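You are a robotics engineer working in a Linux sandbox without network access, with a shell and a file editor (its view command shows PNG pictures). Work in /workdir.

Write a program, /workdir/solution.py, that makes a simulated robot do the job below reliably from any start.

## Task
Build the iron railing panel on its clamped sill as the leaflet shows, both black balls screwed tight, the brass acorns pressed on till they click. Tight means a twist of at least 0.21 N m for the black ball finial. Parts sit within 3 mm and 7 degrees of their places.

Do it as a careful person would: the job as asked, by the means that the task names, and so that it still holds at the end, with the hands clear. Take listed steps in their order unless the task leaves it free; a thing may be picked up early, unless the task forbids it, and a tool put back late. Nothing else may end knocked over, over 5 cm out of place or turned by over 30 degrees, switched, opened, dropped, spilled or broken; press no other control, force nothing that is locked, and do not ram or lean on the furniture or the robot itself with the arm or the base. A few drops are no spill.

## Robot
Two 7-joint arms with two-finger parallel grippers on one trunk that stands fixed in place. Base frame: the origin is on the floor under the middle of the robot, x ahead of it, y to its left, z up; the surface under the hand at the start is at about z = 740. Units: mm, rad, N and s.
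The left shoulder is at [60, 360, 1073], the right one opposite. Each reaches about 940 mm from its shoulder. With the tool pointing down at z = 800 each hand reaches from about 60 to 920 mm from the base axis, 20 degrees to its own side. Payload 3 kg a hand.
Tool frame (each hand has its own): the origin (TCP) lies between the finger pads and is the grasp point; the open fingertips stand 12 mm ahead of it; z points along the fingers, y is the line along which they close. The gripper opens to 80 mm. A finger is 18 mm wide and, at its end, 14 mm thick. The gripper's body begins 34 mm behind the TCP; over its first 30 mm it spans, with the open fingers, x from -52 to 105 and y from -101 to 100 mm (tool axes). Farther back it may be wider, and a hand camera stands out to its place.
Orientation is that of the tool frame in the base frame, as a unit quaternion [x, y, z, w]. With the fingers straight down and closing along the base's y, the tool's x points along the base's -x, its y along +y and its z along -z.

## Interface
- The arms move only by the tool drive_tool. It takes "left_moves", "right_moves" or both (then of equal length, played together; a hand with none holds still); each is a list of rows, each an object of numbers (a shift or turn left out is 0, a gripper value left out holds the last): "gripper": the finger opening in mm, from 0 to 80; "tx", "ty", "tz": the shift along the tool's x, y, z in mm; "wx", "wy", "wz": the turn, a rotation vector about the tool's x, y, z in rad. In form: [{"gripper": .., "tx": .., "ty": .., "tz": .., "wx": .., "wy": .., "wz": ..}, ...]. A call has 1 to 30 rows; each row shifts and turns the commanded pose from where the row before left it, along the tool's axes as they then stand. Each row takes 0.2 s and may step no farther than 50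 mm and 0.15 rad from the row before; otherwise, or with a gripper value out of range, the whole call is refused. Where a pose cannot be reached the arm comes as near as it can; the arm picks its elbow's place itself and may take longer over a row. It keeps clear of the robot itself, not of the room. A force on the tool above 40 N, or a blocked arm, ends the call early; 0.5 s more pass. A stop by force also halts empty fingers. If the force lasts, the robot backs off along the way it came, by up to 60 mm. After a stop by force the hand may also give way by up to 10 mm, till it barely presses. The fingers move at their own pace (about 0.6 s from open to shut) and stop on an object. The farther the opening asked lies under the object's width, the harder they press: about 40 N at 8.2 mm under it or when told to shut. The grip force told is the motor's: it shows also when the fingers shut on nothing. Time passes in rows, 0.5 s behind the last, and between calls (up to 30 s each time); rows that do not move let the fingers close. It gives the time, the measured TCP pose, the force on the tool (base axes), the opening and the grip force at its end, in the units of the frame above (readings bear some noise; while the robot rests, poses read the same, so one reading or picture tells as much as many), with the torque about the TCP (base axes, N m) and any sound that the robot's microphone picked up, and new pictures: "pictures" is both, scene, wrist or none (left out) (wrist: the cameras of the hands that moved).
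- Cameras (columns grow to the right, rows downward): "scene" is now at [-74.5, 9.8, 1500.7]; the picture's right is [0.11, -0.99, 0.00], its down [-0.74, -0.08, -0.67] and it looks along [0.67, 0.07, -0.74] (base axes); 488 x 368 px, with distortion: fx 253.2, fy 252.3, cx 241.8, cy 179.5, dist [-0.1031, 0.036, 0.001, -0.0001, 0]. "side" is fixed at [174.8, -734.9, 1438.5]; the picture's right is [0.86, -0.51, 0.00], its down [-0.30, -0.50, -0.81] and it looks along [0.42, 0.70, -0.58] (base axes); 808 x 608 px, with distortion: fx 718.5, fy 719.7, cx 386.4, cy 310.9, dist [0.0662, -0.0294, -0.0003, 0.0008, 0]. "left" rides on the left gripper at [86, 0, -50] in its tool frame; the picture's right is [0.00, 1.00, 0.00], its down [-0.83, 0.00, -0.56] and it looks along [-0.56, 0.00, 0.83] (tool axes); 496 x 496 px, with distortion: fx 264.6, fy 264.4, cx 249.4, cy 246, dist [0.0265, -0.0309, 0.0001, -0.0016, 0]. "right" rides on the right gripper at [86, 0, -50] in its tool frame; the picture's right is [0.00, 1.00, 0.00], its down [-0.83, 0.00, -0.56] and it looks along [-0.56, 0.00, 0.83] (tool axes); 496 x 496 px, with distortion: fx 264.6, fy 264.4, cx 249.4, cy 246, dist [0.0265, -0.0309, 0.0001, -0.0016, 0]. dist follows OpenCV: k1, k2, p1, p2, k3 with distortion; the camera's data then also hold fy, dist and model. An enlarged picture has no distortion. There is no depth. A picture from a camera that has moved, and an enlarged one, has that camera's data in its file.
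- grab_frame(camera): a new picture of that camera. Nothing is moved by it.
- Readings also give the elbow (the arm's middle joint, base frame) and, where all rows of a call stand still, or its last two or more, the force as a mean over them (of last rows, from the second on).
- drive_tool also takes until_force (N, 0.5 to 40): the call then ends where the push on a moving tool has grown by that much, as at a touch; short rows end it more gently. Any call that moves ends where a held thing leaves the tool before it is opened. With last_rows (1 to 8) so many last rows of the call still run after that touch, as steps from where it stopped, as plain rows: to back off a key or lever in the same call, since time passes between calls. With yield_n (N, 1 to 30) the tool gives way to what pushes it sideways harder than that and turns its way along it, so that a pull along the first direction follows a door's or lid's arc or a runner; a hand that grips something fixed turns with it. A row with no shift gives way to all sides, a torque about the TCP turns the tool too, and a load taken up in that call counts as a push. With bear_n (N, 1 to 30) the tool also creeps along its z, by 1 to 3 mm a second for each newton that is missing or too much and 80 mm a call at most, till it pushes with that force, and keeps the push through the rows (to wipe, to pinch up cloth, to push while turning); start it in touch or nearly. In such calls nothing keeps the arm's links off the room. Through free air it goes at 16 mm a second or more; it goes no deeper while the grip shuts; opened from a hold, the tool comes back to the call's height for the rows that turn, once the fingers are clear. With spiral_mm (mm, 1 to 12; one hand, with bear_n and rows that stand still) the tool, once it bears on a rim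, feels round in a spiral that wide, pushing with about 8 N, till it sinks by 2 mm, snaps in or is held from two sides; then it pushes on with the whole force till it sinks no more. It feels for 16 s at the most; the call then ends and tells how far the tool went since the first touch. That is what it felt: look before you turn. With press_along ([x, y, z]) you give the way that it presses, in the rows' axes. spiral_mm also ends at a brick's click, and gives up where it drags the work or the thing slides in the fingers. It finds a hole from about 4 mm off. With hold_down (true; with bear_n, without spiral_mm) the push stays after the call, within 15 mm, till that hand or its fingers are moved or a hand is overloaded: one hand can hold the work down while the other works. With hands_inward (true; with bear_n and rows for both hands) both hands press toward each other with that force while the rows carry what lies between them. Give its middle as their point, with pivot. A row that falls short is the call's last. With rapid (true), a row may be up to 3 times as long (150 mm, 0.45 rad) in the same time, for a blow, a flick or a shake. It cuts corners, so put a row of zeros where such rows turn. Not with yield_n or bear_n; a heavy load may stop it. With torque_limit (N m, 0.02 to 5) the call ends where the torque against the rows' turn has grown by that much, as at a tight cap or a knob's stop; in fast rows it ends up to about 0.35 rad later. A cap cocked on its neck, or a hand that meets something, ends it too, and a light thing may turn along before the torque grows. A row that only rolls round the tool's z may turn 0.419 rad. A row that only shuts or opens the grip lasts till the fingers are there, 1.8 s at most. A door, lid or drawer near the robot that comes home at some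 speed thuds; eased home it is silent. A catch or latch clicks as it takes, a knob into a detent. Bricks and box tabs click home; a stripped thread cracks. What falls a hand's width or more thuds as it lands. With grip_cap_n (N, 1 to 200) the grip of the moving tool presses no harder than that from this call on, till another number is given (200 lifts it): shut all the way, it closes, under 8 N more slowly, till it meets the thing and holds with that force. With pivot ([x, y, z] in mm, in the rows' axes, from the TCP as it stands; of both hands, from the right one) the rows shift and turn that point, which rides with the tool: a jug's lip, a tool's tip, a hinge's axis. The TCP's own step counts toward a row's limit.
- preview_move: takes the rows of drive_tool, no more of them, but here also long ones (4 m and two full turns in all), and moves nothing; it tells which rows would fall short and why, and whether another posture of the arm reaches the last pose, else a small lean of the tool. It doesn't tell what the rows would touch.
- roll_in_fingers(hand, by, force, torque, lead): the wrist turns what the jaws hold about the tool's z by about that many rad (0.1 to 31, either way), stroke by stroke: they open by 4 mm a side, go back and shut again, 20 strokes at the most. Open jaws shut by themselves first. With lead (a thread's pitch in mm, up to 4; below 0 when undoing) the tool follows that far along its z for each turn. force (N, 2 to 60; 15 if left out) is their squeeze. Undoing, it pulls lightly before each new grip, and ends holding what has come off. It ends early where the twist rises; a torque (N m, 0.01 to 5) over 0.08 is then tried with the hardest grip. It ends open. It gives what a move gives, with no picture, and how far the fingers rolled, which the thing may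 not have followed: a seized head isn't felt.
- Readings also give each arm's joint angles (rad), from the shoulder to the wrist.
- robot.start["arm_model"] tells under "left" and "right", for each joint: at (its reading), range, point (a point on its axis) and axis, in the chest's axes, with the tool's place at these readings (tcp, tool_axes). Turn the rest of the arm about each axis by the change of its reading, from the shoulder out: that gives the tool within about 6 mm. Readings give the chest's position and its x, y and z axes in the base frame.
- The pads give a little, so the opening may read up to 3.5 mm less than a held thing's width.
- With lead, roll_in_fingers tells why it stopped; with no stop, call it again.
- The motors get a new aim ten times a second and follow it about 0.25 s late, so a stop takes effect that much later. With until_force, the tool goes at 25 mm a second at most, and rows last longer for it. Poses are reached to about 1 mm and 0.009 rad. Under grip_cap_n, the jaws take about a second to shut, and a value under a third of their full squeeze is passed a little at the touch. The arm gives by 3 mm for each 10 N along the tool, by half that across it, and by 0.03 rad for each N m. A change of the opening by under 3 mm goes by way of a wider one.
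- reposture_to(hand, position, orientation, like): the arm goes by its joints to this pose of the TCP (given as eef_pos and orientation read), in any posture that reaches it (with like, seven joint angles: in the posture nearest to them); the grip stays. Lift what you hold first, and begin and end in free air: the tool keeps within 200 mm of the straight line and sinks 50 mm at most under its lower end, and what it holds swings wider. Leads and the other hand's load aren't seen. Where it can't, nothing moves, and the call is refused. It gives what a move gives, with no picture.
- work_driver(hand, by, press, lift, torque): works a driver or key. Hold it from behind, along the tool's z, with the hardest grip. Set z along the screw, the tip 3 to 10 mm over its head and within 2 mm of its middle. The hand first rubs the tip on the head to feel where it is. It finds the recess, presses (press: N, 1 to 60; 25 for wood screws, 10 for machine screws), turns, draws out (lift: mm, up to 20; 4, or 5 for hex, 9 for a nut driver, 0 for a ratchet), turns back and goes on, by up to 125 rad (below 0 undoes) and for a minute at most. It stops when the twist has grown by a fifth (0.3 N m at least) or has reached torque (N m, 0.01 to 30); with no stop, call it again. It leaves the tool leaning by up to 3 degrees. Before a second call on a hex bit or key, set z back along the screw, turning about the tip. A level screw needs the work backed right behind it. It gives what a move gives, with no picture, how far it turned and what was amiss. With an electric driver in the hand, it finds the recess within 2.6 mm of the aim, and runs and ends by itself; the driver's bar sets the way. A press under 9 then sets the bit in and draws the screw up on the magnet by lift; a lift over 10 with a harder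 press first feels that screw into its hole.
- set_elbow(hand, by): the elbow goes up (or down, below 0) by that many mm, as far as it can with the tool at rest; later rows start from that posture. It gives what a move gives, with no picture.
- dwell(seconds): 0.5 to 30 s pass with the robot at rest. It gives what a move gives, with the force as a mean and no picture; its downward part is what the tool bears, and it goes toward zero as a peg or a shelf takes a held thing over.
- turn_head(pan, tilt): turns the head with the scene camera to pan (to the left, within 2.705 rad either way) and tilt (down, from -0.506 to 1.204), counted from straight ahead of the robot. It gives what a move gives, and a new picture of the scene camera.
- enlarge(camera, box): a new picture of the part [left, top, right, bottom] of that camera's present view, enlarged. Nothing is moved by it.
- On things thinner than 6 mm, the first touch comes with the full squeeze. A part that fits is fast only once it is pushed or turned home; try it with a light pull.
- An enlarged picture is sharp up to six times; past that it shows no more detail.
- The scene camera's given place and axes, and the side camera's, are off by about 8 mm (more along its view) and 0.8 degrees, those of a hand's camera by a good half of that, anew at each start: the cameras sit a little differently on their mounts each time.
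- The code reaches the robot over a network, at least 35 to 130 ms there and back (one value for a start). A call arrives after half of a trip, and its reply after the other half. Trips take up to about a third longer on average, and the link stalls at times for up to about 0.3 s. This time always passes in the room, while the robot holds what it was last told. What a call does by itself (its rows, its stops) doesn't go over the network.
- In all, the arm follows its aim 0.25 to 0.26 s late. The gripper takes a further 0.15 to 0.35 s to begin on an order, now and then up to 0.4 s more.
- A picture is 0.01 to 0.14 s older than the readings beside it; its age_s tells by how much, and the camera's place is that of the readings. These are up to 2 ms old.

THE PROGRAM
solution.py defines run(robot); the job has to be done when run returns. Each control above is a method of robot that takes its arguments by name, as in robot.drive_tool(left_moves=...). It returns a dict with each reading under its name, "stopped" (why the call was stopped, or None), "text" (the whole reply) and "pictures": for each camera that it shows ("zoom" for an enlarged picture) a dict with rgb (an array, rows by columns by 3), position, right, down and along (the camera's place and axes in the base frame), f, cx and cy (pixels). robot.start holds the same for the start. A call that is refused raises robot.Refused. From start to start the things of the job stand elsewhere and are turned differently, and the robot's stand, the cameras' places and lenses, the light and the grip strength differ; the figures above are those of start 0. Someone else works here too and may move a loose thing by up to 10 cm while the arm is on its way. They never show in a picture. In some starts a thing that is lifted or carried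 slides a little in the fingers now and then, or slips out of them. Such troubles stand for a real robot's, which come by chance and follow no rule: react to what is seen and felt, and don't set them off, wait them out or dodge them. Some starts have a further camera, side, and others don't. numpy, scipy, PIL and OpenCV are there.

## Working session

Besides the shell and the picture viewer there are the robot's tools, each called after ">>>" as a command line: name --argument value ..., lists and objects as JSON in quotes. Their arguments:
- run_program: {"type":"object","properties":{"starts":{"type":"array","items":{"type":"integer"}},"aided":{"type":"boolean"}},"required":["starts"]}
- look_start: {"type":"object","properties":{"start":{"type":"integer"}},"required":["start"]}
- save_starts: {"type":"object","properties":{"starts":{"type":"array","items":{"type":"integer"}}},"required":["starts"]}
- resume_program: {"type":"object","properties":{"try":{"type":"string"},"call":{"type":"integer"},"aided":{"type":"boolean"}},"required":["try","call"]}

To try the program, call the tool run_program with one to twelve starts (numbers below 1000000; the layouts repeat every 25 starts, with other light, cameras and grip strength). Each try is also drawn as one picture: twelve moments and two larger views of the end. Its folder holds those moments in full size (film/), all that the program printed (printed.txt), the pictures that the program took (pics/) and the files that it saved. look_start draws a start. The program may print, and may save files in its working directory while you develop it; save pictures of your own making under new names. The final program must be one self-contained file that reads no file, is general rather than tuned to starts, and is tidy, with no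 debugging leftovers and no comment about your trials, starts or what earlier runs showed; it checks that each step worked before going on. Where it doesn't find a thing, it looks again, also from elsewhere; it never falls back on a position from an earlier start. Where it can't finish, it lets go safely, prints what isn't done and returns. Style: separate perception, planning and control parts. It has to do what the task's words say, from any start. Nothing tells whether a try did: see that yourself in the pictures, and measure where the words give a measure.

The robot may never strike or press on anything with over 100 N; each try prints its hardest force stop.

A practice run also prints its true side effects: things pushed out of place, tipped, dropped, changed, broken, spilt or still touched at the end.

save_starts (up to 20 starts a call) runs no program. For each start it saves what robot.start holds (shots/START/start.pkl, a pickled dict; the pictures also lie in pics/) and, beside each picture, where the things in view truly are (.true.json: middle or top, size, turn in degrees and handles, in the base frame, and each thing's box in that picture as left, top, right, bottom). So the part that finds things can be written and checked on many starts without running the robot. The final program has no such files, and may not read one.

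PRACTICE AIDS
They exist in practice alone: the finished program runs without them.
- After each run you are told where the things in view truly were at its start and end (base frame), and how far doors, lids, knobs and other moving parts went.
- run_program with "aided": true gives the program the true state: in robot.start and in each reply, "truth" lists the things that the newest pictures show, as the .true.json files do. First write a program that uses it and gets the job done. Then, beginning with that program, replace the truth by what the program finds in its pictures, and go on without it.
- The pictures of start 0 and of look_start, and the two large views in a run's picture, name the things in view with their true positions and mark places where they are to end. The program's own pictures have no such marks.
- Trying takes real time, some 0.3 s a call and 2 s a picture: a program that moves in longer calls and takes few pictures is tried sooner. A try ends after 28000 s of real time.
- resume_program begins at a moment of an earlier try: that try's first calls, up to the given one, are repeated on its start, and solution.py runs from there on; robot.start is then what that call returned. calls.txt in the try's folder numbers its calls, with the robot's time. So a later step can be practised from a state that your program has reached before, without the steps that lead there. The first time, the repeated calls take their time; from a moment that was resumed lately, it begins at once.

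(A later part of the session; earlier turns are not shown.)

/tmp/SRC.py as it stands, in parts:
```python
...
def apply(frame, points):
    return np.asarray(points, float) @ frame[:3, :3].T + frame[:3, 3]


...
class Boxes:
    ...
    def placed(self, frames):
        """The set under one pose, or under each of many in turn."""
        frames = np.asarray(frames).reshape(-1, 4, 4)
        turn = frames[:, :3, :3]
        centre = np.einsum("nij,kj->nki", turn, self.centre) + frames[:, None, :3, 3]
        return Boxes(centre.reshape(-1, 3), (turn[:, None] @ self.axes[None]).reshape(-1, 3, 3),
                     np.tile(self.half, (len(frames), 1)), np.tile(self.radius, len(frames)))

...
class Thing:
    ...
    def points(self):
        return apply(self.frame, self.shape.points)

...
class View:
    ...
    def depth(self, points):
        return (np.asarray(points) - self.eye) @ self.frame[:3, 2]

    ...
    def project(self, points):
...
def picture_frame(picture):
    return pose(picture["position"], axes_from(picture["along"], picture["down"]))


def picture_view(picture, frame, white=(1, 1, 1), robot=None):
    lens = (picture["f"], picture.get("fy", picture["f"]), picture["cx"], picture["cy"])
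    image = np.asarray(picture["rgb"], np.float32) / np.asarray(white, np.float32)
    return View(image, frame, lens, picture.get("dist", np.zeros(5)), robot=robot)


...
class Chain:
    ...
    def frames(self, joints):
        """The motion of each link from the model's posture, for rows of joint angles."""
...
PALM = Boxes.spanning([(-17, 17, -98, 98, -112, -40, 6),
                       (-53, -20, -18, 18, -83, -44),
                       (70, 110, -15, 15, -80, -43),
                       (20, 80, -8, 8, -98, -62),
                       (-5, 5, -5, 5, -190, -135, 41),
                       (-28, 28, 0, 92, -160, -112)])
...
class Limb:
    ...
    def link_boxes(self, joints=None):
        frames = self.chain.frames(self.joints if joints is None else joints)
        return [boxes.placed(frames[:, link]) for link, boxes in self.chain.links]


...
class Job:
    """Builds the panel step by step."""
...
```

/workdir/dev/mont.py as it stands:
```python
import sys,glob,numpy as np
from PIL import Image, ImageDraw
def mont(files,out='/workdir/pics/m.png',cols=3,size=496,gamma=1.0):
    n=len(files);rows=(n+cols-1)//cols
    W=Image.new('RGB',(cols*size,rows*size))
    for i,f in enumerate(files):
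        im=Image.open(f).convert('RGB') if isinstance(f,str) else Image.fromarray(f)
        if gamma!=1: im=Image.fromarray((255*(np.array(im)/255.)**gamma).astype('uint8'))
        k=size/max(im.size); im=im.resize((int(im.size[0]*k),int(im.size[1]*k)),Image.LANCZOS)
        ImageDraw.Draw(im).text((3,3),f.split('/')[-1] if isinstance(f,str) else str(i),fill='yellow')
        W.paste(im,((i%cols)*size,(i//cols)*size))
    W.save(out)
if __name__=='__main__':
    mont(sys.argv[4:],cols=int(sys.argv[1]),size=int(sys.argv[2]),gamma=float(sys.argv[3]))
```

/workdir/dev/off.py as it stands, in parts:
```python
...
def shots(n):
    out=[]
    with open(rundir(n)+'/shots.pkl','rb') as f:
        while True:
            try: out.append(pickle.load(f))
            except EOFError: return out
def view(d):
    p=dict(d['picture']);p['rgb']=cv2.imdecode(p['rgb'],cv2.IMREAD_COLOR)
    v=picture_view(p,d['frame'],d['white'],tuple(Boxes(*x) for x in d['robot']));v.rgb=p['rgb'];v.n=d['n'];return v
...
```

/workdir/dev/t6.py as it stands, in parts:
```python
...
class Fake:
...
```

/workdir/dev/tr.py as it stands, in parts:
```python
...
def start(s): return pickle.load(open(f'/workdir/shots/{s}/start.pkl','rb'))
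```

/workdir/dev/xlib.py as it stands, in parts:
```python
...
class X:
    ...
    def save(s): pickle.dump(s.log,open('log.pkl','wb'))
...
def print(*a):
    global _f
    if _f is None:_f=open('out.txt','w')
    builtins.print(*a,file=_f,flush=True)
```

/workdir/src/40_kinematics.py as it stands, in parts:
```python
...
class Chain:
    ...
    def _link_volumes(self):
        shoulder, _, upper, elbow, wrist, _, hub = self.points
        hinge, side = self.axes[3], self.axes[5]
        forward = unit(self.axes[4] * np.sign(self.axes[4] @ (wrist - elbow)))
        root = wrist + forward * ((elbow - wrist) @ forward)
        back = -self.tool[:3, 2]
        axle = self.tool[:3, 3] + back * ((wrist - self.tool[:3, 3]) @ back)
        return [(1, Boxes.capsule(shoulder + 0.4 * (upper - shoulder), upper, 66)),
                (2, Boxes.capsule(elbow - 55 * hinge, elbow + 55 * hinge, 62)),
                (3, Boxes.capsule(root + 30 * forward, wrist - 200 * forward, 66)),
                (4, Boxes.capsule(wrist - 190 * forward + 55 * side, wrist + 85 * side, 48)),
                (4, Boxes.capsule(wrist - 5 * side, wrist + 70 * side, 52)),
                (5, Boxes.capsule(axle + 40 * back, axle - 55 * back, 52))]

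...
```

>>> resume_program --try "010_start18" --call 82

```text
start 18: the program ran to its end; ended at 138 s after 4 calls; force stops 0; side effects: rl rail is still touched; rl post1 is still touched; picture: runs/011_start18/film.png
truly, at the start (base frame, mm): twisted bar middle [605.0, 515.0, 835.0], turned -90.0 degrees; twisted bar middle [605.0, 455.0, 835.0], turned -90.0 degrees; twisted bar middle [605.0, 395.0, 835.0], turned -90.0 degrees; plain end post middle [505.0, 485.0, 834.0], turned -90.0 degrees; plain end post middle [505.0, 425.0, 834.0], turned -90.0 degrees; heart scroll middle [666.0, 1.0, 748.0], turned 16.0 degrees; heart scroll middle [732.0, -175.0, 748.0], turned -53.0 degrees; heart scroll middle [709.0, -362.0, 748.0], turned -53.0 degrees; heart scroll middle [485.0, -335.0, 748.0], turned 56.0 degrees; punched top rail middle [476.0, 162.0, 744.0], turned -85.0 degrees; black ball finial middle [634.0, 207.0, 759.0], turned 137.0 degrees; black ball finial middle [705.0, 434.0, 759.0], turned -152.0 degrees; brass acorn finial middle [387.0, -365.0, 761.0], turned 133.0 degrees; brass acorn finial middle [413.0, 93.0, 761.0], turned -171.0 degrees; brass acorn finial middle [475.0, -197.0, 761.0], turned -66.0 degrees
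truly, at the end (base frame, mm): twisted bar middle [605.0, 515.0, 835.0], turned -90.0 degrees; twisted bar middle [605.0, 455.0, 835.0], turned -90.0 degrees; twisted bar middle [605.0, 395.0, 835.0], turned -90.0 degrees; plain end post middle [505.0, 481.0, 834.0], turned -90.0 degrees; plain end post middle [505.0, 425.0, 834.0], turned -90.0 degrees; heart scroll middle [666.0, 1.0, 748.0], turned 16.0 degrees; heart scroll middle [732.0, -175.0, 748.0], turned -53.0 degrees; heart scroll middle [709.0, -362.0, 748.0], turned -53.0 degrees; heart scroll middle [485.0, -335.0, 748.0], turned 56.0 degrees; punched top rail middle [573.0, 620.0, 744.0], turned 0.0 degrees; black ball finial middle [634.0, 207.0, 759.0], turned 137.0 degrees; black ball finial middle [705.0, 434.0, 759.0], turned -152.0 degrees; brass acorn finial middle [387.0, -365.0, 761.0], turned 133.0 degrees; brass acorn finial middle [413.0, 93.0, 761.0], turned -171.0 degrees; brass acorn finial middle [475.0, -197.0, 761.0], turned -66.0 degrees
```

```bash
cd /workdir; cat runs/011_start18/out.txt; ls runs/011_start18/pics; python3 dev/mont.py 2 700 0.8 runs/011_start18/pics/*.png
```

```text
[-0.58  0.62  0.09  2.13 -0.12  0.4  -0.39] [[ -1.    0.    0.  558.5]
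 [ -0.    1.   -0.  620.1]
 [ -0.   -0.   -1.  754.7]
 [  0.    0.    0.    1. ]] [274.1, 491.3, 1284.9]
0 [] 80.0 80.0
1 [] 80.0 80.0
2 [] 80.0 80.0
3 [] 80.0 80.0
4 [('post', 52)] 80.0 80.0
5 [('bar', 53)] 80.0 80.0
6 [('rack', 21), ('bar', 57), ('bar', 16), ('post', 35)] 80.0 2.150643666189591
time 115.90364027023315 1.110770487
102_scene.json
102_scene.png
105_right.json
105_right.png
```

View /workdir/pics/m.png

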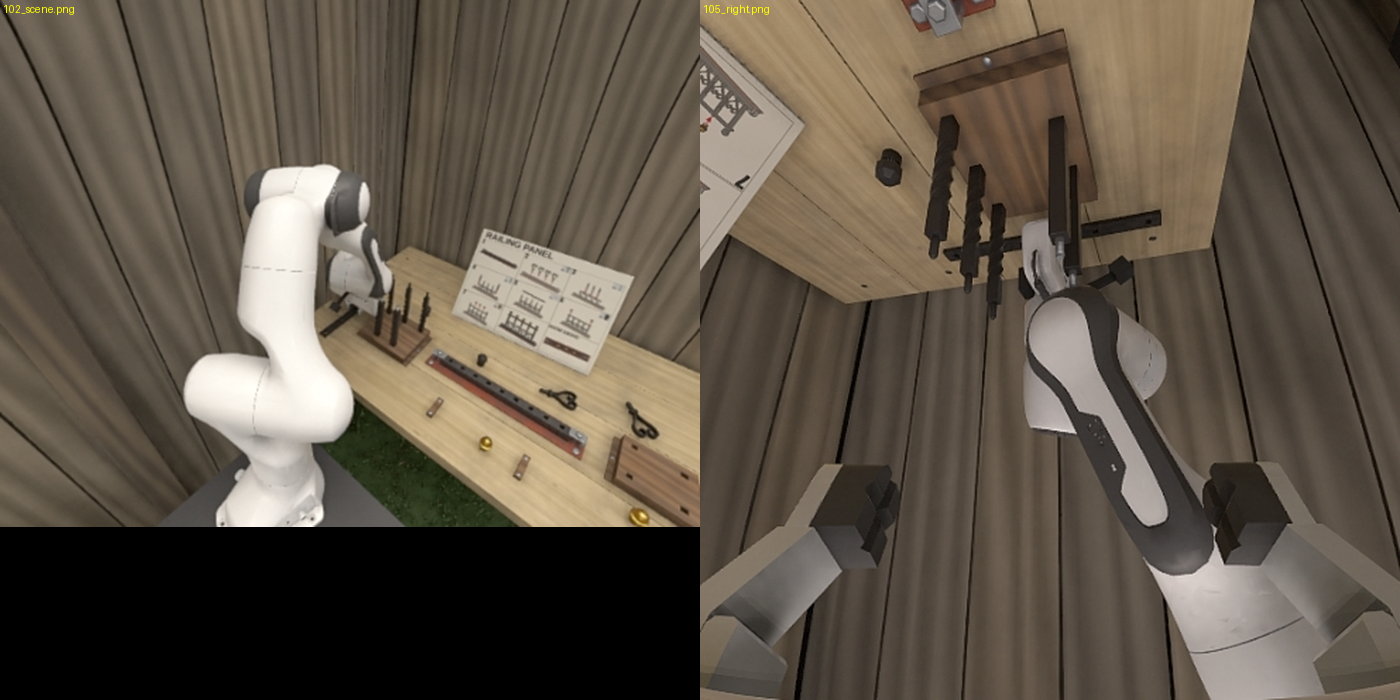

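```bash
cd /workdir/dev; cat > t19.py <<'EOF'
from t6 import *
def capsule_pts(B,k):
    c,A,h,r=B.centre[k],B.axes[k],B.half[k],B.radius[k]
    d=np.random.default_rng(0).normal(size=(300,3));d/=np.linalg.norm(d,axis=1,keepdims=True)
    return c+(np.sign(d)*h+d*r)@A.T
def draw(d,job,side,k=1.5):
    v=view(d);im=cv2.resize(v.rgb,None,fx=k,fy=k,interpolation=cv2.INTER_CUBIC)
    L=job.arms[side].limb;sets=L.link_boxes(d['joints'][side])+[PALM.placed(d['tools'][side])]
    for B,col in zip(sets,[(255,0,0),(0,255,0),(0,0,255),(255,255,0),(255,0,255),(0,255,255),(255,128,0),(128,255,128),(255,0,0)]):
        for n in range(len(B)):
            p=capsule_pts(B,n)
            if v.depth(p).min()>20: cv2.polylines(im,[cv2.convexHull((v.project(p)*k).astype(np.int32))],True,col,1)
    return im
if __name__=='__main__':
    r=Fake();r.start=tr.start(18);job=Job(r)
    S=shots((11,18));mont([draw(d,job,'left') for d in S],cols=2,size=760)
    c=job.arms['left'].limb.chain;print(c.points,c.axes,c.rest,c.tool)
    F=c.frames(S[0]['joints']['left'])[0];print([apply(F[k],c.points[k]) for k in range(7)],F[5,:3,:3]@c.axes[5])
EOF
python3 t19.py
```

```text
[[  60.   360.  1073. ]
 [  60.   360.  1073. ]
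 [ -43.1  366.4 1371.7]
 [  34.1  354.8 1398.5]
 [ 395.3  307.9 1251.6]
 [ 395.3  307.9 1251.6]
 [ 482.7  297.2 1144.6]] [[ 0.    0.   -1.  ]
 [ 0.06  1.    0.  ]
 [ 0.33 -0.02 -0.95]
 [ 0.14  0.99  0.03]
 [-0.82  0.1   0.56]
 [ 0.12  0.99  0.  ]
 [ 0.    0.    1.  ]] [ 0.06 -0.33  0.08  2.5   0.03  0.98  0.12] [[  -1.     0.     0.   482.7]
 [   0.     1.     0.   297.2]
 [   0.     0.    -1.  1044.6]
 [   0.     0.     0.     1. ]]
[array([  60.,  360., 1073.]), array([  60.,  360., 1073.]), array([ 212.59,  460.26, 1330.99]), array([ 272.58,  491.08, 1283.41]), array([476.81, 586.76, 961.89]), array([476.81, 586.76, 961.89]), array([558.47, 620.64, 855.18])] [-0.39  0.92 -0.  ]
```

View /workdir/pics/m.png

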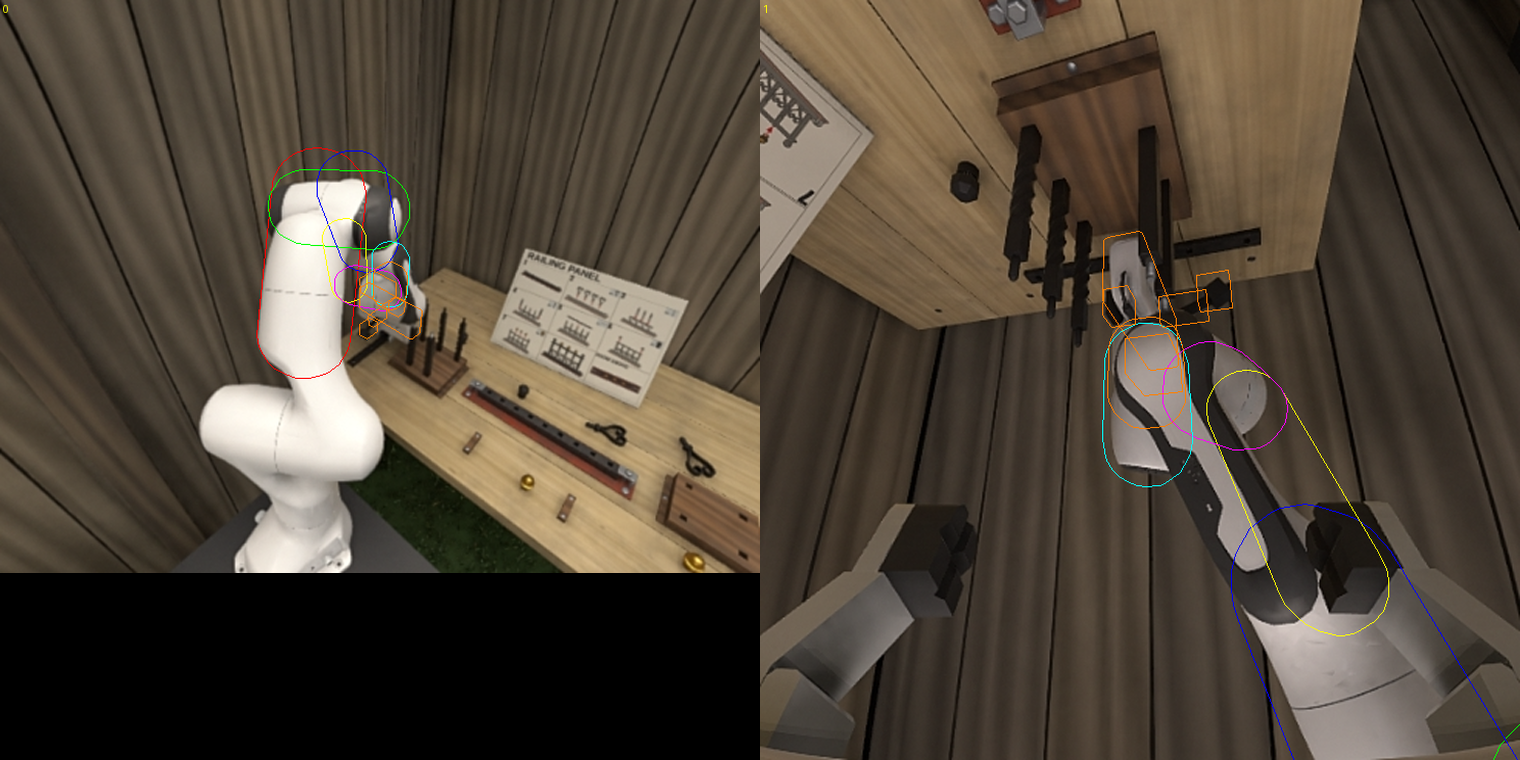

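```bash
cd /workdir/dev; cat > t20.py <<'EOF'
from t19 import *
ims=[]
for st in range(25):
    s=tr.start(st)
    if 'side' not in s['pictures'] or len(ims)>=6: continue
    r=Fake();r.start=s;job=Job(r)
    if not ims: print(job.arms['right'].limb.chain.axes)
    for cam in ('side','scene'):
        p=s['pictures'][cam];v=picture_view(p,picture_frame(p));k=800/v.width;im=cv2.resize(p['rgb'],None,fx=k,fy=k)
        for side,a in job.arms.items():
            sets=a.limb.link_boxes()+[PALM.placed(a.tool)]
            for B,col in zip(sets,[(255,0,0),(0,255,0),(0,0,255),(255,255,0),(255,0,255),(0,255,255),(255,128,0),(128,255,128),(255,0,0)]):
                for n in range(len(B)):
                    q=capsule_pts(B,n)
                    if v.depth(q).min()>20: cv2.polylines(im,[cv2.convexHull((v.project(q)*k).astype(np.int32))],True,col,1)
        ims.append(im)
mont(ims,cols=2,size=800)
im=Image.open('/workdir/pics/m.png');a=np.array(im);Image.fromarray(np.vstack([a[k*800:k*800+450] for k in range(3)])).save('/workdir/pics/m.png')
EOF
sed -i 's/hinge, side = self.axes\[3\], self.axes\[5\]/hinge, side = self.axes[3], -self.axes[5]/' ../src/40_kinematics.py; python3 t20.py
```

```text
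[[ 0.    0.    1.  ]
 [-0.35  0.94  0.  ]
 [-0.07 -0.02  1.  ]
 [-0.43  0.9  -0.01]
 [ 0.73  0.34 -0.59]
 [-0.42  0.91  0.  ]
 [ 0.    0.   -1.  ]]
```

View /workdir/pics/m.png

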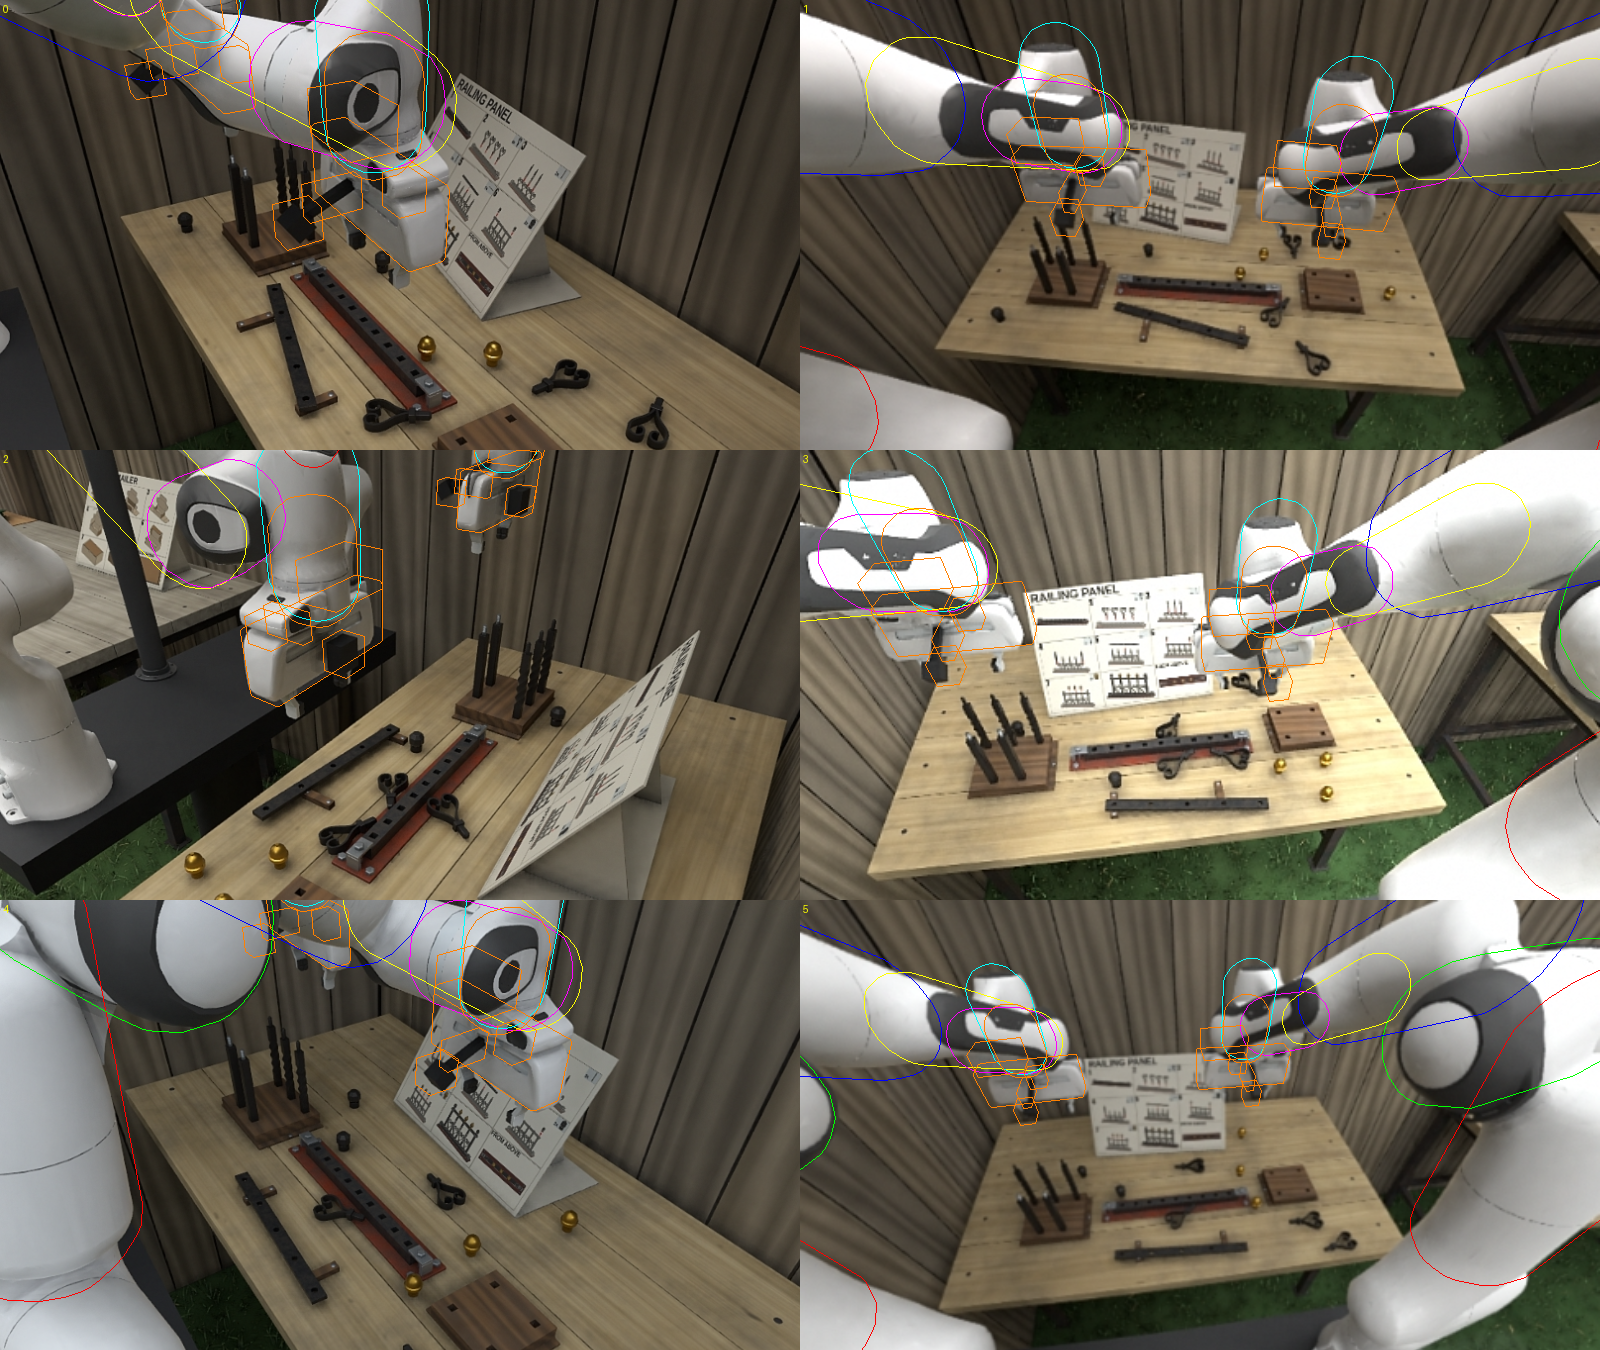

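```bash
cd /workdir; ls; ls src dev runs; wc -l src/*; cat dev/build.sh
```

```text
dev
pics
runs
shots
solution.py
src
start0
summ.py
dev:
_res.py
b1.py
ba.py
build.sh
cal11left.npy
cal11right.npy
cal4.npy
cam.py
dbg.py
e1.py
e2.py
e3.py
e4.py
e5.py
e6.py
ed.py
mont.py
off.py
res.py
t1.py
t10.py
t11.py
t12.py
t13.py
t14.py
t15.py
t16.py
t17.py
t18.py
t19.py
t2.py
t20.py
t3.py
t4.py
t5.py
t6.py
t7.py
t8.py
t9.py
tr.py
xlib.py

runs:
003_start4
004_start4
005_start4
006_start4
007_start11
008_start18
008_start24
008_start3
008_start5
009_start18
009_start3
010_start11
010_start12
010_start18
011_start18

src:
00_head.py
10_geometry.py
20_drawings.py
30_views.py
33_calibration.py
36_bench.py
40_kinematics.py
45_planner.py
47_grasps.py
50_control.py
55_mover.py
60_eyes.py
70_setup.py
75_hands.py
80_job.py
    13 src/00_head.py
   161 src/10_geometry.py
   197 src/20_drawings.py
   316 src/30_views.py
   115 src/33_calibration.py
   203 src/36_bench.py
    82 src/40_kinematics.py
   220 src/45_planner.py
   216 src/47_grasps.py
   132 src/50_control.py
    76 src/55_mover.py
   243 src/60_eyes.py
   121 src/70_setup.py
   157 src/75_hands.py
   203 src/80_job.py
  2455 total
#!/bin/bash
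# usage: build.sh [extra dev files]  -> solution.py (development build)
cd /workdir
{ for f in src/[0-9]*.py; do cat $f; printf '\n\n'; done; cat dev/dbg.py; for f in "$@"; do cat dev/$f; done; } > solution.py
python3 -m py_compile solution.py && rm -rf __pycache__
```

```bash
cd /workdir; cat src/00_head.py src/10_geometry.py src/20_drawings.py
```

```text
"""Builds the iron railing panel on its clamped sill.

The file has five parts: geometry, the kit's drawings, perception, planning and
control, followed by the job itself. Units are mm, rad and N.
"""

import itertools
from dataclasses import dataclass, field

import cv2
import numpy as np
from scipy.optimize import least_squares
from scipy.spatial.transform import Rotation
# ======================================================================
# Geometry
# ======================================================================

EX, EY, EZ = np.eye(3)


def unit(v):
    v = np.asarray(v, float)
    return v / max(np.linalg.norm(v), 1e-9)


def rotation(vector):
    return Rotation.from_rotvec(np.array(vector, float)).as_matrix()


def turn_vector(matrix):
    return Rotation.from_matrix(np.array(matrix)).as_rotvec()


def pose(position=(0, 0, 0), axes=None):
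    """A rigid pose as a 4 x 4 matrix."""
    out = np.eye(4)
    out[:3, 3] = position
    if axes is not None:
        out[:3, :3] = axes
    return out


def turned(vector):
    return pose(axes=rotation(vector))


def axes_from(z, y):
    """Right-handed axes with this z, and y as near to the given one as can be."""
    z = unit(z)
    x = unit(np.cross(y, z))
    return np.column_stack([x, np.cross(z, x), z])


def inverse(frame):
    return pose(-frame[:3, :3].T @ frame[:3, 3], frame[:3, :3].T)


def apply(frame, points):
    return np.asarray(points, float) @ frame[:3, :3].T + frame[:3, 3]


def shifted(frame, shift):
    """The pose moved along the base axes."""
    return pose(frame[:3, 3] + shift, frame[:3, :3])


def turned_about(frame, point, vector):
    """The pose turned about a point by a rotation vector in the base axes."""
    turn = rotation(vector)
    return pose(point - turn @ point, turn) @ frame


def nudged(frame, step):
    """The pose after a small step (shift, turn) along its own axes."""
    return frame @ pose(step[:3], rotation(step[3:]))


def between(a, b, share):
    turn = turn_vector(a[:3, :3].T @ b[:3, :3])
    return pose(a[:3, 3] + share * (b[:3, 3] - a[:3, 3]), a[:3, :3] @ rotation(share * turn))


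def apart(a, b):
    """Distance (mm) and angle (rad) between two poses."""
    return (float(np.linalg.norm(a[:3, 3] - b[:3, 3])),
            float(np.linalg.norm(turn_vector(a[:3, :3].T @ b[:3, :3]))))


def angle_between(a, b):
    return float(np.arccos(np.clip(unit(a) @ unit(b), -1, 1)))


def heading_of(frame):
    return float(np.arctan2(frame[1, 0], frame[0, 0]))


def tool_down(heading):
    """Axes of a tool that points down; at heading 0 its camera looks ahead."""
    return rotation(EZ * heading) @ np.diag([-1.0, 1.0, -1.0])


class Boxes:
    """A set of rounded boxes: centres, axes, half sizes and rounding radii."""

    def __init__(self, centre, axes, half, radius):
        self.centre, self.axes, self.half, self.radius = centre, axes, half, radius

    @classmethod
    def spanning(cls, spans):
        """From rows (x0, x1, y0, y1, z0, z1) or the same with a radius."""
        rows = np.array([tuple(s) + (0.0,) * (7 - len(s)) for s in spans], float).reshape(-1, 7)
        low, high = rows[:, 0:6:2], rows[:, 1:6:2]
        return cls((low + high) / 2, np.tile(np.eye(3), (len(rows), 1, 1)), np.abs(high - low) / 2, rows[:, 6])

    @classmethod
    def capsule(cls, a, b, radius):
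        a, b = np.asarray(a, float), np.asarray(b, float)
        along = unit(b - a)
        axes = axes_from(along, np.eye(3)[np.argmin(np.abs(along))])
        half = np.array([[0, 0, np.linalg.norm(b - a) / 2]])
        return cls(((a + b) / 2)[None], axes[None], half, np.array([float(radius)]))

    @classmethod
    def joined(cls, sets):
        sets = list(sets) or [cls.spanning([])]
        return cls(*(np.concatenate([getattr(s, key) for s in sets]) for key in ("centre", "axes", "half", "radius")))

    def __len__(self):
        return len(self.radius)

    def placed(self, frames):
        """The set under one pose, or under each of many in turn."""
        frames = np.asarray(frames).reshape(-1, 4, 4)
        turn = frames[:, :3, :3]
        centre = np.einsum("nij,kj->nki", turn, self.centre) + frames[:, None, :3, 3]
        return Boxes(centre.reshape(-1, 3), (turn[:, None] @ self.axes[None]).reshape(-1, 3, 3),
                     np.tile(self.half, (len(frames), 1)), np.tile(self.radius, len(frames)))

    def grown(self, margin):
        return Boxes(self.centre, self.axes, self.half, self.radius + margin)

    def corners(self):
        signs = np.array(list(itertools.product((-1, 1), repeat=3)))
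        local = signs[None] * (self.half + self.radius[:, None])[:, None]
        return self.centre[:, None] + np.einsum("nij,nkj->nki", self.axes, local)

    def gaps(self, other, most=80.0):
        """For each box a lower bound of its distance to the other set, told up to `most`."""
        out = np.full(len(self), most)
        if not len(self) or not len(other):
            return out
        local = np.einsum("nmi,mij->nmj", self.centre[:, None] - other.centre[None], other.axes)
        outside = local - np.clip(local, -other.half, other.half)
        reach = np.linalg.norm(self.half, axis=1) + self.radius
        i, j = np.nonzero(np.linalg.norm(outside, axis=2) - reach[:, None] - other.radius < most)
        if not len(i):
            return out
        mine, theirs = self.axes[i].transpose(0, 2, 1), other.axes[j].transpose(0, 2, 1)
        offset = self.centre[i] - other.centre[j]
        line = offset
        for _ in range(2):
            near = np.einsum("pk,pki->pi", np.clip(np.einsum("pi,pki->pk", line, theirs),
                                                   -other.half[j], other.half[j]), theirs)
            line = offset + np.einsum("pk,pki->pi", np.clip(np.einsum("pi,pki->pk", near - offset, mine),
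                                                            -self.half[i], self.half[i]), mine)
        crossed = np.cross(mine[:, :, None], theirs[:, None]).reshape(-1, 9, 3)
        ways = np.concatenate([mine, theirs, crossed, (line - near)[:, None]], axis=1)
        length = np.linalg.norm(ways, axis=2)
        ways = ways / np.maximum(length, 1e-9)[..., None]
        gap = (np.abs(ways @ offset[..., None]) - np.abs(ways @ self.axes[i]) @ self.half[i][..., None]
               - np.abs(ways @ other.axes[j]) @ other.half[j][..., None])[..., 0]
        gap = np.where(length > 1e-3, gap, -np.inf).max(axis=1) - self.radius[i] - other.radius[j]
        np.minimum.at(out, i, gap)
        return out
# ======================================================================
# The kit's drawings
# ======================================================================

SILL_HEIGHT = 28.0
HOLE_PITCH = 37.5
TENON = 22.0
SHOULDER = 134.0
RAIL_THICKNESS = 8.0
THREAD_PITCH = 1.25


@dataclass
class Shape:
    """A rigid thing, as convex pieces for the pictures and as boxes for the planner.

    `rests` are the ways it can lie, the usual one first, as poses over the spot of the table
    under its middle. It looks the same after a turn by `period` about its own z."""
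    name: str
    colour: str
    pieces: list
    boxes: Boxes
    middle: np.ndarray
    period: float
    rough: list = field(default_factory=list)
    rests: list = field(default_factory=list)

    def __post_init__(self):
        self.middle = np.array(self.middle, float)
        self.points = np.vstack(self.pieces + self.rough)
        self.reach = float(np.linalg.norm(self.points - self.middle, axis=1).max())

    def lying(self, turn, raised=0.0):
        """Its pose when turned that way, with the lowest point on the table or raised over it."""
        axes = rotation(turn) if np.ndim(turn) == 1 else turn
        middle = axes @ self.middle
        return pose([-middle[0], -middle[1], raised - (self.points @ axes.T)[:, 2].min()], axes)


def loft(*rings):
    """A convex piece through rings of (outline, height)."""
    return np.vstack([np.c_[outline, np.full(len(outline), z)] for outline, z in rings])


def oblong(x, y=None):
    return np.array([(-1, -1), (1, -1), (1, 1), (-1, 1)]) * (x / 2, (x if y is None else y) / 2)


def polygon(radius, corners=16):
    angles = (np.arange(corners) + 0.5) * 2 * np.pi / corners
    return radius * np.c_[np.cos(angles), np.sin(angles)]


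def slab(x, y, low, high, at=(0, 0)):
    return loft((oblong(x, y) + at, low), (oblong(x, y) + at, high))


def tenon():
    return loft((oblong(5.5), -TENON), (oblong(9.5), 2.7 - TENON), (oblong(9.5), 0))


def draw_scroll():
    strap = np.array([(2, 8), (3.3, 15), (5.4, 20), (8.1, 25), (11.8, 30), (16, 35), (19.8, 40), (22.6, 45),
                      (24.2, 50), (24.5, 54.5), (23.8, 59), (21.5, 64), (17.8, 67.6), (12.8, 68.9), (8.4, 67.5),
                      (5.1, 64), (3.9, 59), (4.8, 54.4), (7.3, 51.4), (10.5, 50.8), (12.9, 52.7)])
    way = np.gradient(strap, axis=0)
    across = way[:, ::-1] * (1, -1) / np.linalg.norm(way, axis=1, keepdims=True) * 1.5
    pieces = [tenon(), slab(15.5, 15.5, 0, 8.4)]
    for side, k in itertools.product((-1, 1), range(len(strap) - 1)):
        quad = np.vstack([strap[k:k + 2] + across[k:k + 2], strap[k:k + 2] - across[k:k + 2]]) * (side, 1)
        pieces.append(np.vstack([np.c_[np.full(4, x), quad] for x in (-7.1, 7.1)]))
    boxes = Boxes.spanning([(-5, 5, -5, 5, -TENON, 0), (-8, 8, -8, 8, 0, 9), (-7, 7, -9, 9, 9, 24),
                            (-7, 7, -18, 18, 24, 36), (-7, 7, -26, 26, 36, 70.5)])
    shape = Shape("scroll", "iron", pieces, boxes, (0, 0, 24.5), np.pi)
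    flat = rotation(EY * np.pi / 2)
    leans = [(0, 0), (0.42, 0), (-0.42, 0), (0, 0.45), (0, -0.45), (-0.15, 0.9), (-0.15, -0.9), (-0.25, 1.4), (-0.25, -1.4)]
    shape.rests = [shape.lying(rotation(EY * pitch) @ rotation(EX * roll) @ flat) for pitch, roll in leans]
    return shape


def draw_bar():
    pin = loft((polygon(3.9, 10), SHOULDER), (polygon(3.9, 10), SHOULDER + 18), (polygon(1.6, 10), SHOULDER + 22))
    pieces = [tenon(), slab(13.8, 13.8, 0, 28), slab(13.8, 13.8, 114, SHOULDER), pin]
    twist = loft((polygon(8.2, 10), 28), (polygon(8.2, 10), 114))
    boxes = Boxes.spanning([(-5, 5, -5, 5, -TENON, 0), (-8, 8, -8, 8, 0, SHOULDER),
                            (-4, 4, -4, 4, SHOULDER, SHOULDER + 22)])
    shape = Shape("bar", "iron", pieces, boxes, (0, 0, 67), np.pi / 2, rough=[twist])
    shape.rests = [shape.lying(EY * np.pi / 2)]
    return shape


def draw_post():
    stud = loft((polygon(3.9, 10), SHOULDER), (polygon(3.9, 10), SHOULDER + 20))
    boxes = Boxes.spanning([(-5, 5, -5, 5, -TENON, 0), (-8, 8, -8, 8, 0, SHOULDER),
                            (-4, 4, -4, 4, SHOULDER, SHOULDER + 20)])
    shape = Shape("post", "iron", [tenon(), slab(15.9, 15.9, 0, SHOULDER)], boxes, (0, 0, 66), np.pi / 2,
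                  rough=[stud])
    shape.rests = [shape.lying(EY * np.pi / 2)]
    return shape


def draw_rail():
    half = RAIL_THICKNESS / 2
    hole = polygon(5.1, 12)
    cell = hole / np.abs(hole).max(axis=1, keepdims=True) * 12.5
    pieces = [slab(25, 5.5, -half, half, (0, side * 165.25)) for side in (-1, 1)]
    pieces += [slab(25, 50, -half, half, (0, 75 * k + 37.5)) for k in range(-2, 2)]
    for k, n in itertools.product(range(-2, 3), range(12)):
        wedge = np.vstack([hole[[n - 1, n]], cell[[n - 1, n]]]) + (0, 75 * k)
        pieces.append(loft((wedge, -half), (wedge, half)))
    shape = Shape("rail", "iron", pieces, Boxes.spanning([(-12.5, 12.5, -168, 168, -half, half)]), (0, 0, 0), np.pi)
    shape.rests = [shape.lying(EY * roll) for roll in (0, 0.3, -0.3, 0.6, -0.6)]
    return shape


def draw_ball():
    head = loft((polygon(9.5, 8), 12.3), (polygon(14.5, 8), 17.5), (polygon(14.5, 8), 30), (polygon(8, 8), 37.7))
    stem = loft((polygon(11), 0), (polygon(11), 12))
    boxes = Boxes.spanning([(-4, 4, -4, 4, 6, 12, 6), (-6, 6, -6, 6, 20, 30, 8)])
    shape = Shape("ball", "iron", [stem, head], boxes, (0, 0, 19), np.pi / 4)
    shape.rests = [shape.lying(EY * pitch) for pitch in (0, 1.45, 2.3, np.pi)]
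    return shape


def draw_acorn():
    rings = ((8.5, 0), (8.5, 17)), ((13.3, 16.3), (14.4, 22.6), (12.6, 24)), ((2.2, 38), (2.4, 42.5))
    dome = (12.6, 24), (12.2, 28), (10.4, 32.7), (7.2, 36.8), (3, 39.3)
    pieces = [loft(*((polygon(r), z) for r, z in ring)) for ring in (*rings, dome)]
    boxes = Boxes.spanning([(-3, 3, -3, 3, 5.5, 12, 5.5), (-5, 5, -5, 5, 22, 33, 9.5)])
    shape = Shape("acorn", "brass", pieces, boxes, (0, 0, 21.3), 0.0)
    shape.rests = [shape.lying(EY * pitch) for pitch in (0, 1.3, 1.9)]
    return shape


def draw_fixture(name, colour, period, *slabs):
    """A fixed thing of slabs (x size, y size, bottom, top[, centre]) over its foot on the table."""
    pieces = [slab(*s) for s in slabs]
    boxes = Boxes.spanning([np.column_stack([p.min(axis=0), p.max(axis=0)]).ravel() for p in pieces])
    shape = Shape(name, colour, pieces, boxes, (0, 0, max(s[3] for s in slabs) / 2), period)
    shape.rests = [np.eye(4)]
    return shape


def draw_leaflet():
    slope = np.arctan2(134, 265)
    lean = pose((-96.5, 0, 0), rotation(EY * slope))
    sheet = apply(lean, slab(2, 420, 0, 297))
    boxes = Boxes.joined([Boxes.spanning([(-2, 60, -211, 211, 0, 297)]).placed(lean),
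                          Boxes.spanning([(-96, 97, -211, 211, 0, 20), (0, 97, -211, 211, 0, 200)])])
    shape = Shape("leaflet", "paper", [sheet], boxes, (-30, 0, 132), 2 * np.pi)
    shape.rests = [np.eye(4)]
    return shape


SCROLL, BAR, POST, RAIL, BALL, ACORN = draw_scroll(), draw_bar(), draw_post(), draw_rail(), draw_ball(), draw_acorn()
KIT = (RAIL, BALL, BALL, ACORN, ACORN, ACORN, SCROLL, SCROLL, SCROLL, SCROLL)
LEAFLET = draw_leaflet()
RACK = draw_fixture("rack", "walnut", np.pi, (144, 164, 0, 28), (144, 188, 0, 4))
BLOCK = draw_fixture("block", "walnut", np.pi, (124, 129, 0, 28), (124, 153, 0, 4))
BATTEN = draw_fixture("batten", "walnut", np.pi, (58, 16, 0, 12))
SILL = draw_fixture("sill", "iron", np.pi, (70, 418, 0, 6), (26, 340, 0, SILL_HEIGHT),
                    *((24, 38, 0, 35, (0, y)) for y in (-182, 182)),
                    *((14, 14, 0, 41, (0, y)) for y in (-186, 186)),
                    *((12, 12, 0, 12, (x, y)) for x in (-25, 25) for y in (-198, 198)))
SILL_PLATE = SILL.pieces.pop(0)
BLOCK_SOCKETS = [(x, y, 28) for x in (-40, 40) for y in (-43, 43)]
RACK_SOCKETS = [(BAR, (50, y, 28)) for y in (-60, 0, 60)] + [(POST, (-50, y, 28)) for y in (-30, 30)]

# The bench in the sill's frame: its top, and the fences behind it and on its left.
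BENCH_TOP = (-238, 460, -598, 598)
FENCES = [(540, 900, -2000, 2000, -740, 1500), (-2000, 900, 688, 1000, -740, 1500)]
# The robot's own plate and the head's pole, in the base frame.
ROBOT_PLATE = (-200, 175, -520, 520, 700, 740)
HEAD_POLE = (-160, -60, -45, 45, 740, 1560)


@dataclass(eq=False)
class Thing:
    """A thing on the bench, the views that show it there and the holds that have failed on it.

    It is fixed, loose, held, fitted or missing."""
    shape: Shape
    frame: np.ndarray
    state: str = "loose"
    views: list = field(default_factory=list)
    failed: list = field(default_factory=list)

    @property
    def middle(self):
        return apply(self.frame, self.shape.middle)

    @property
    def points(self):
        return apply(self.frame, self.shape.points)

    def boxes(self):
        return self.shape.boxes.placed(self.frame)
```

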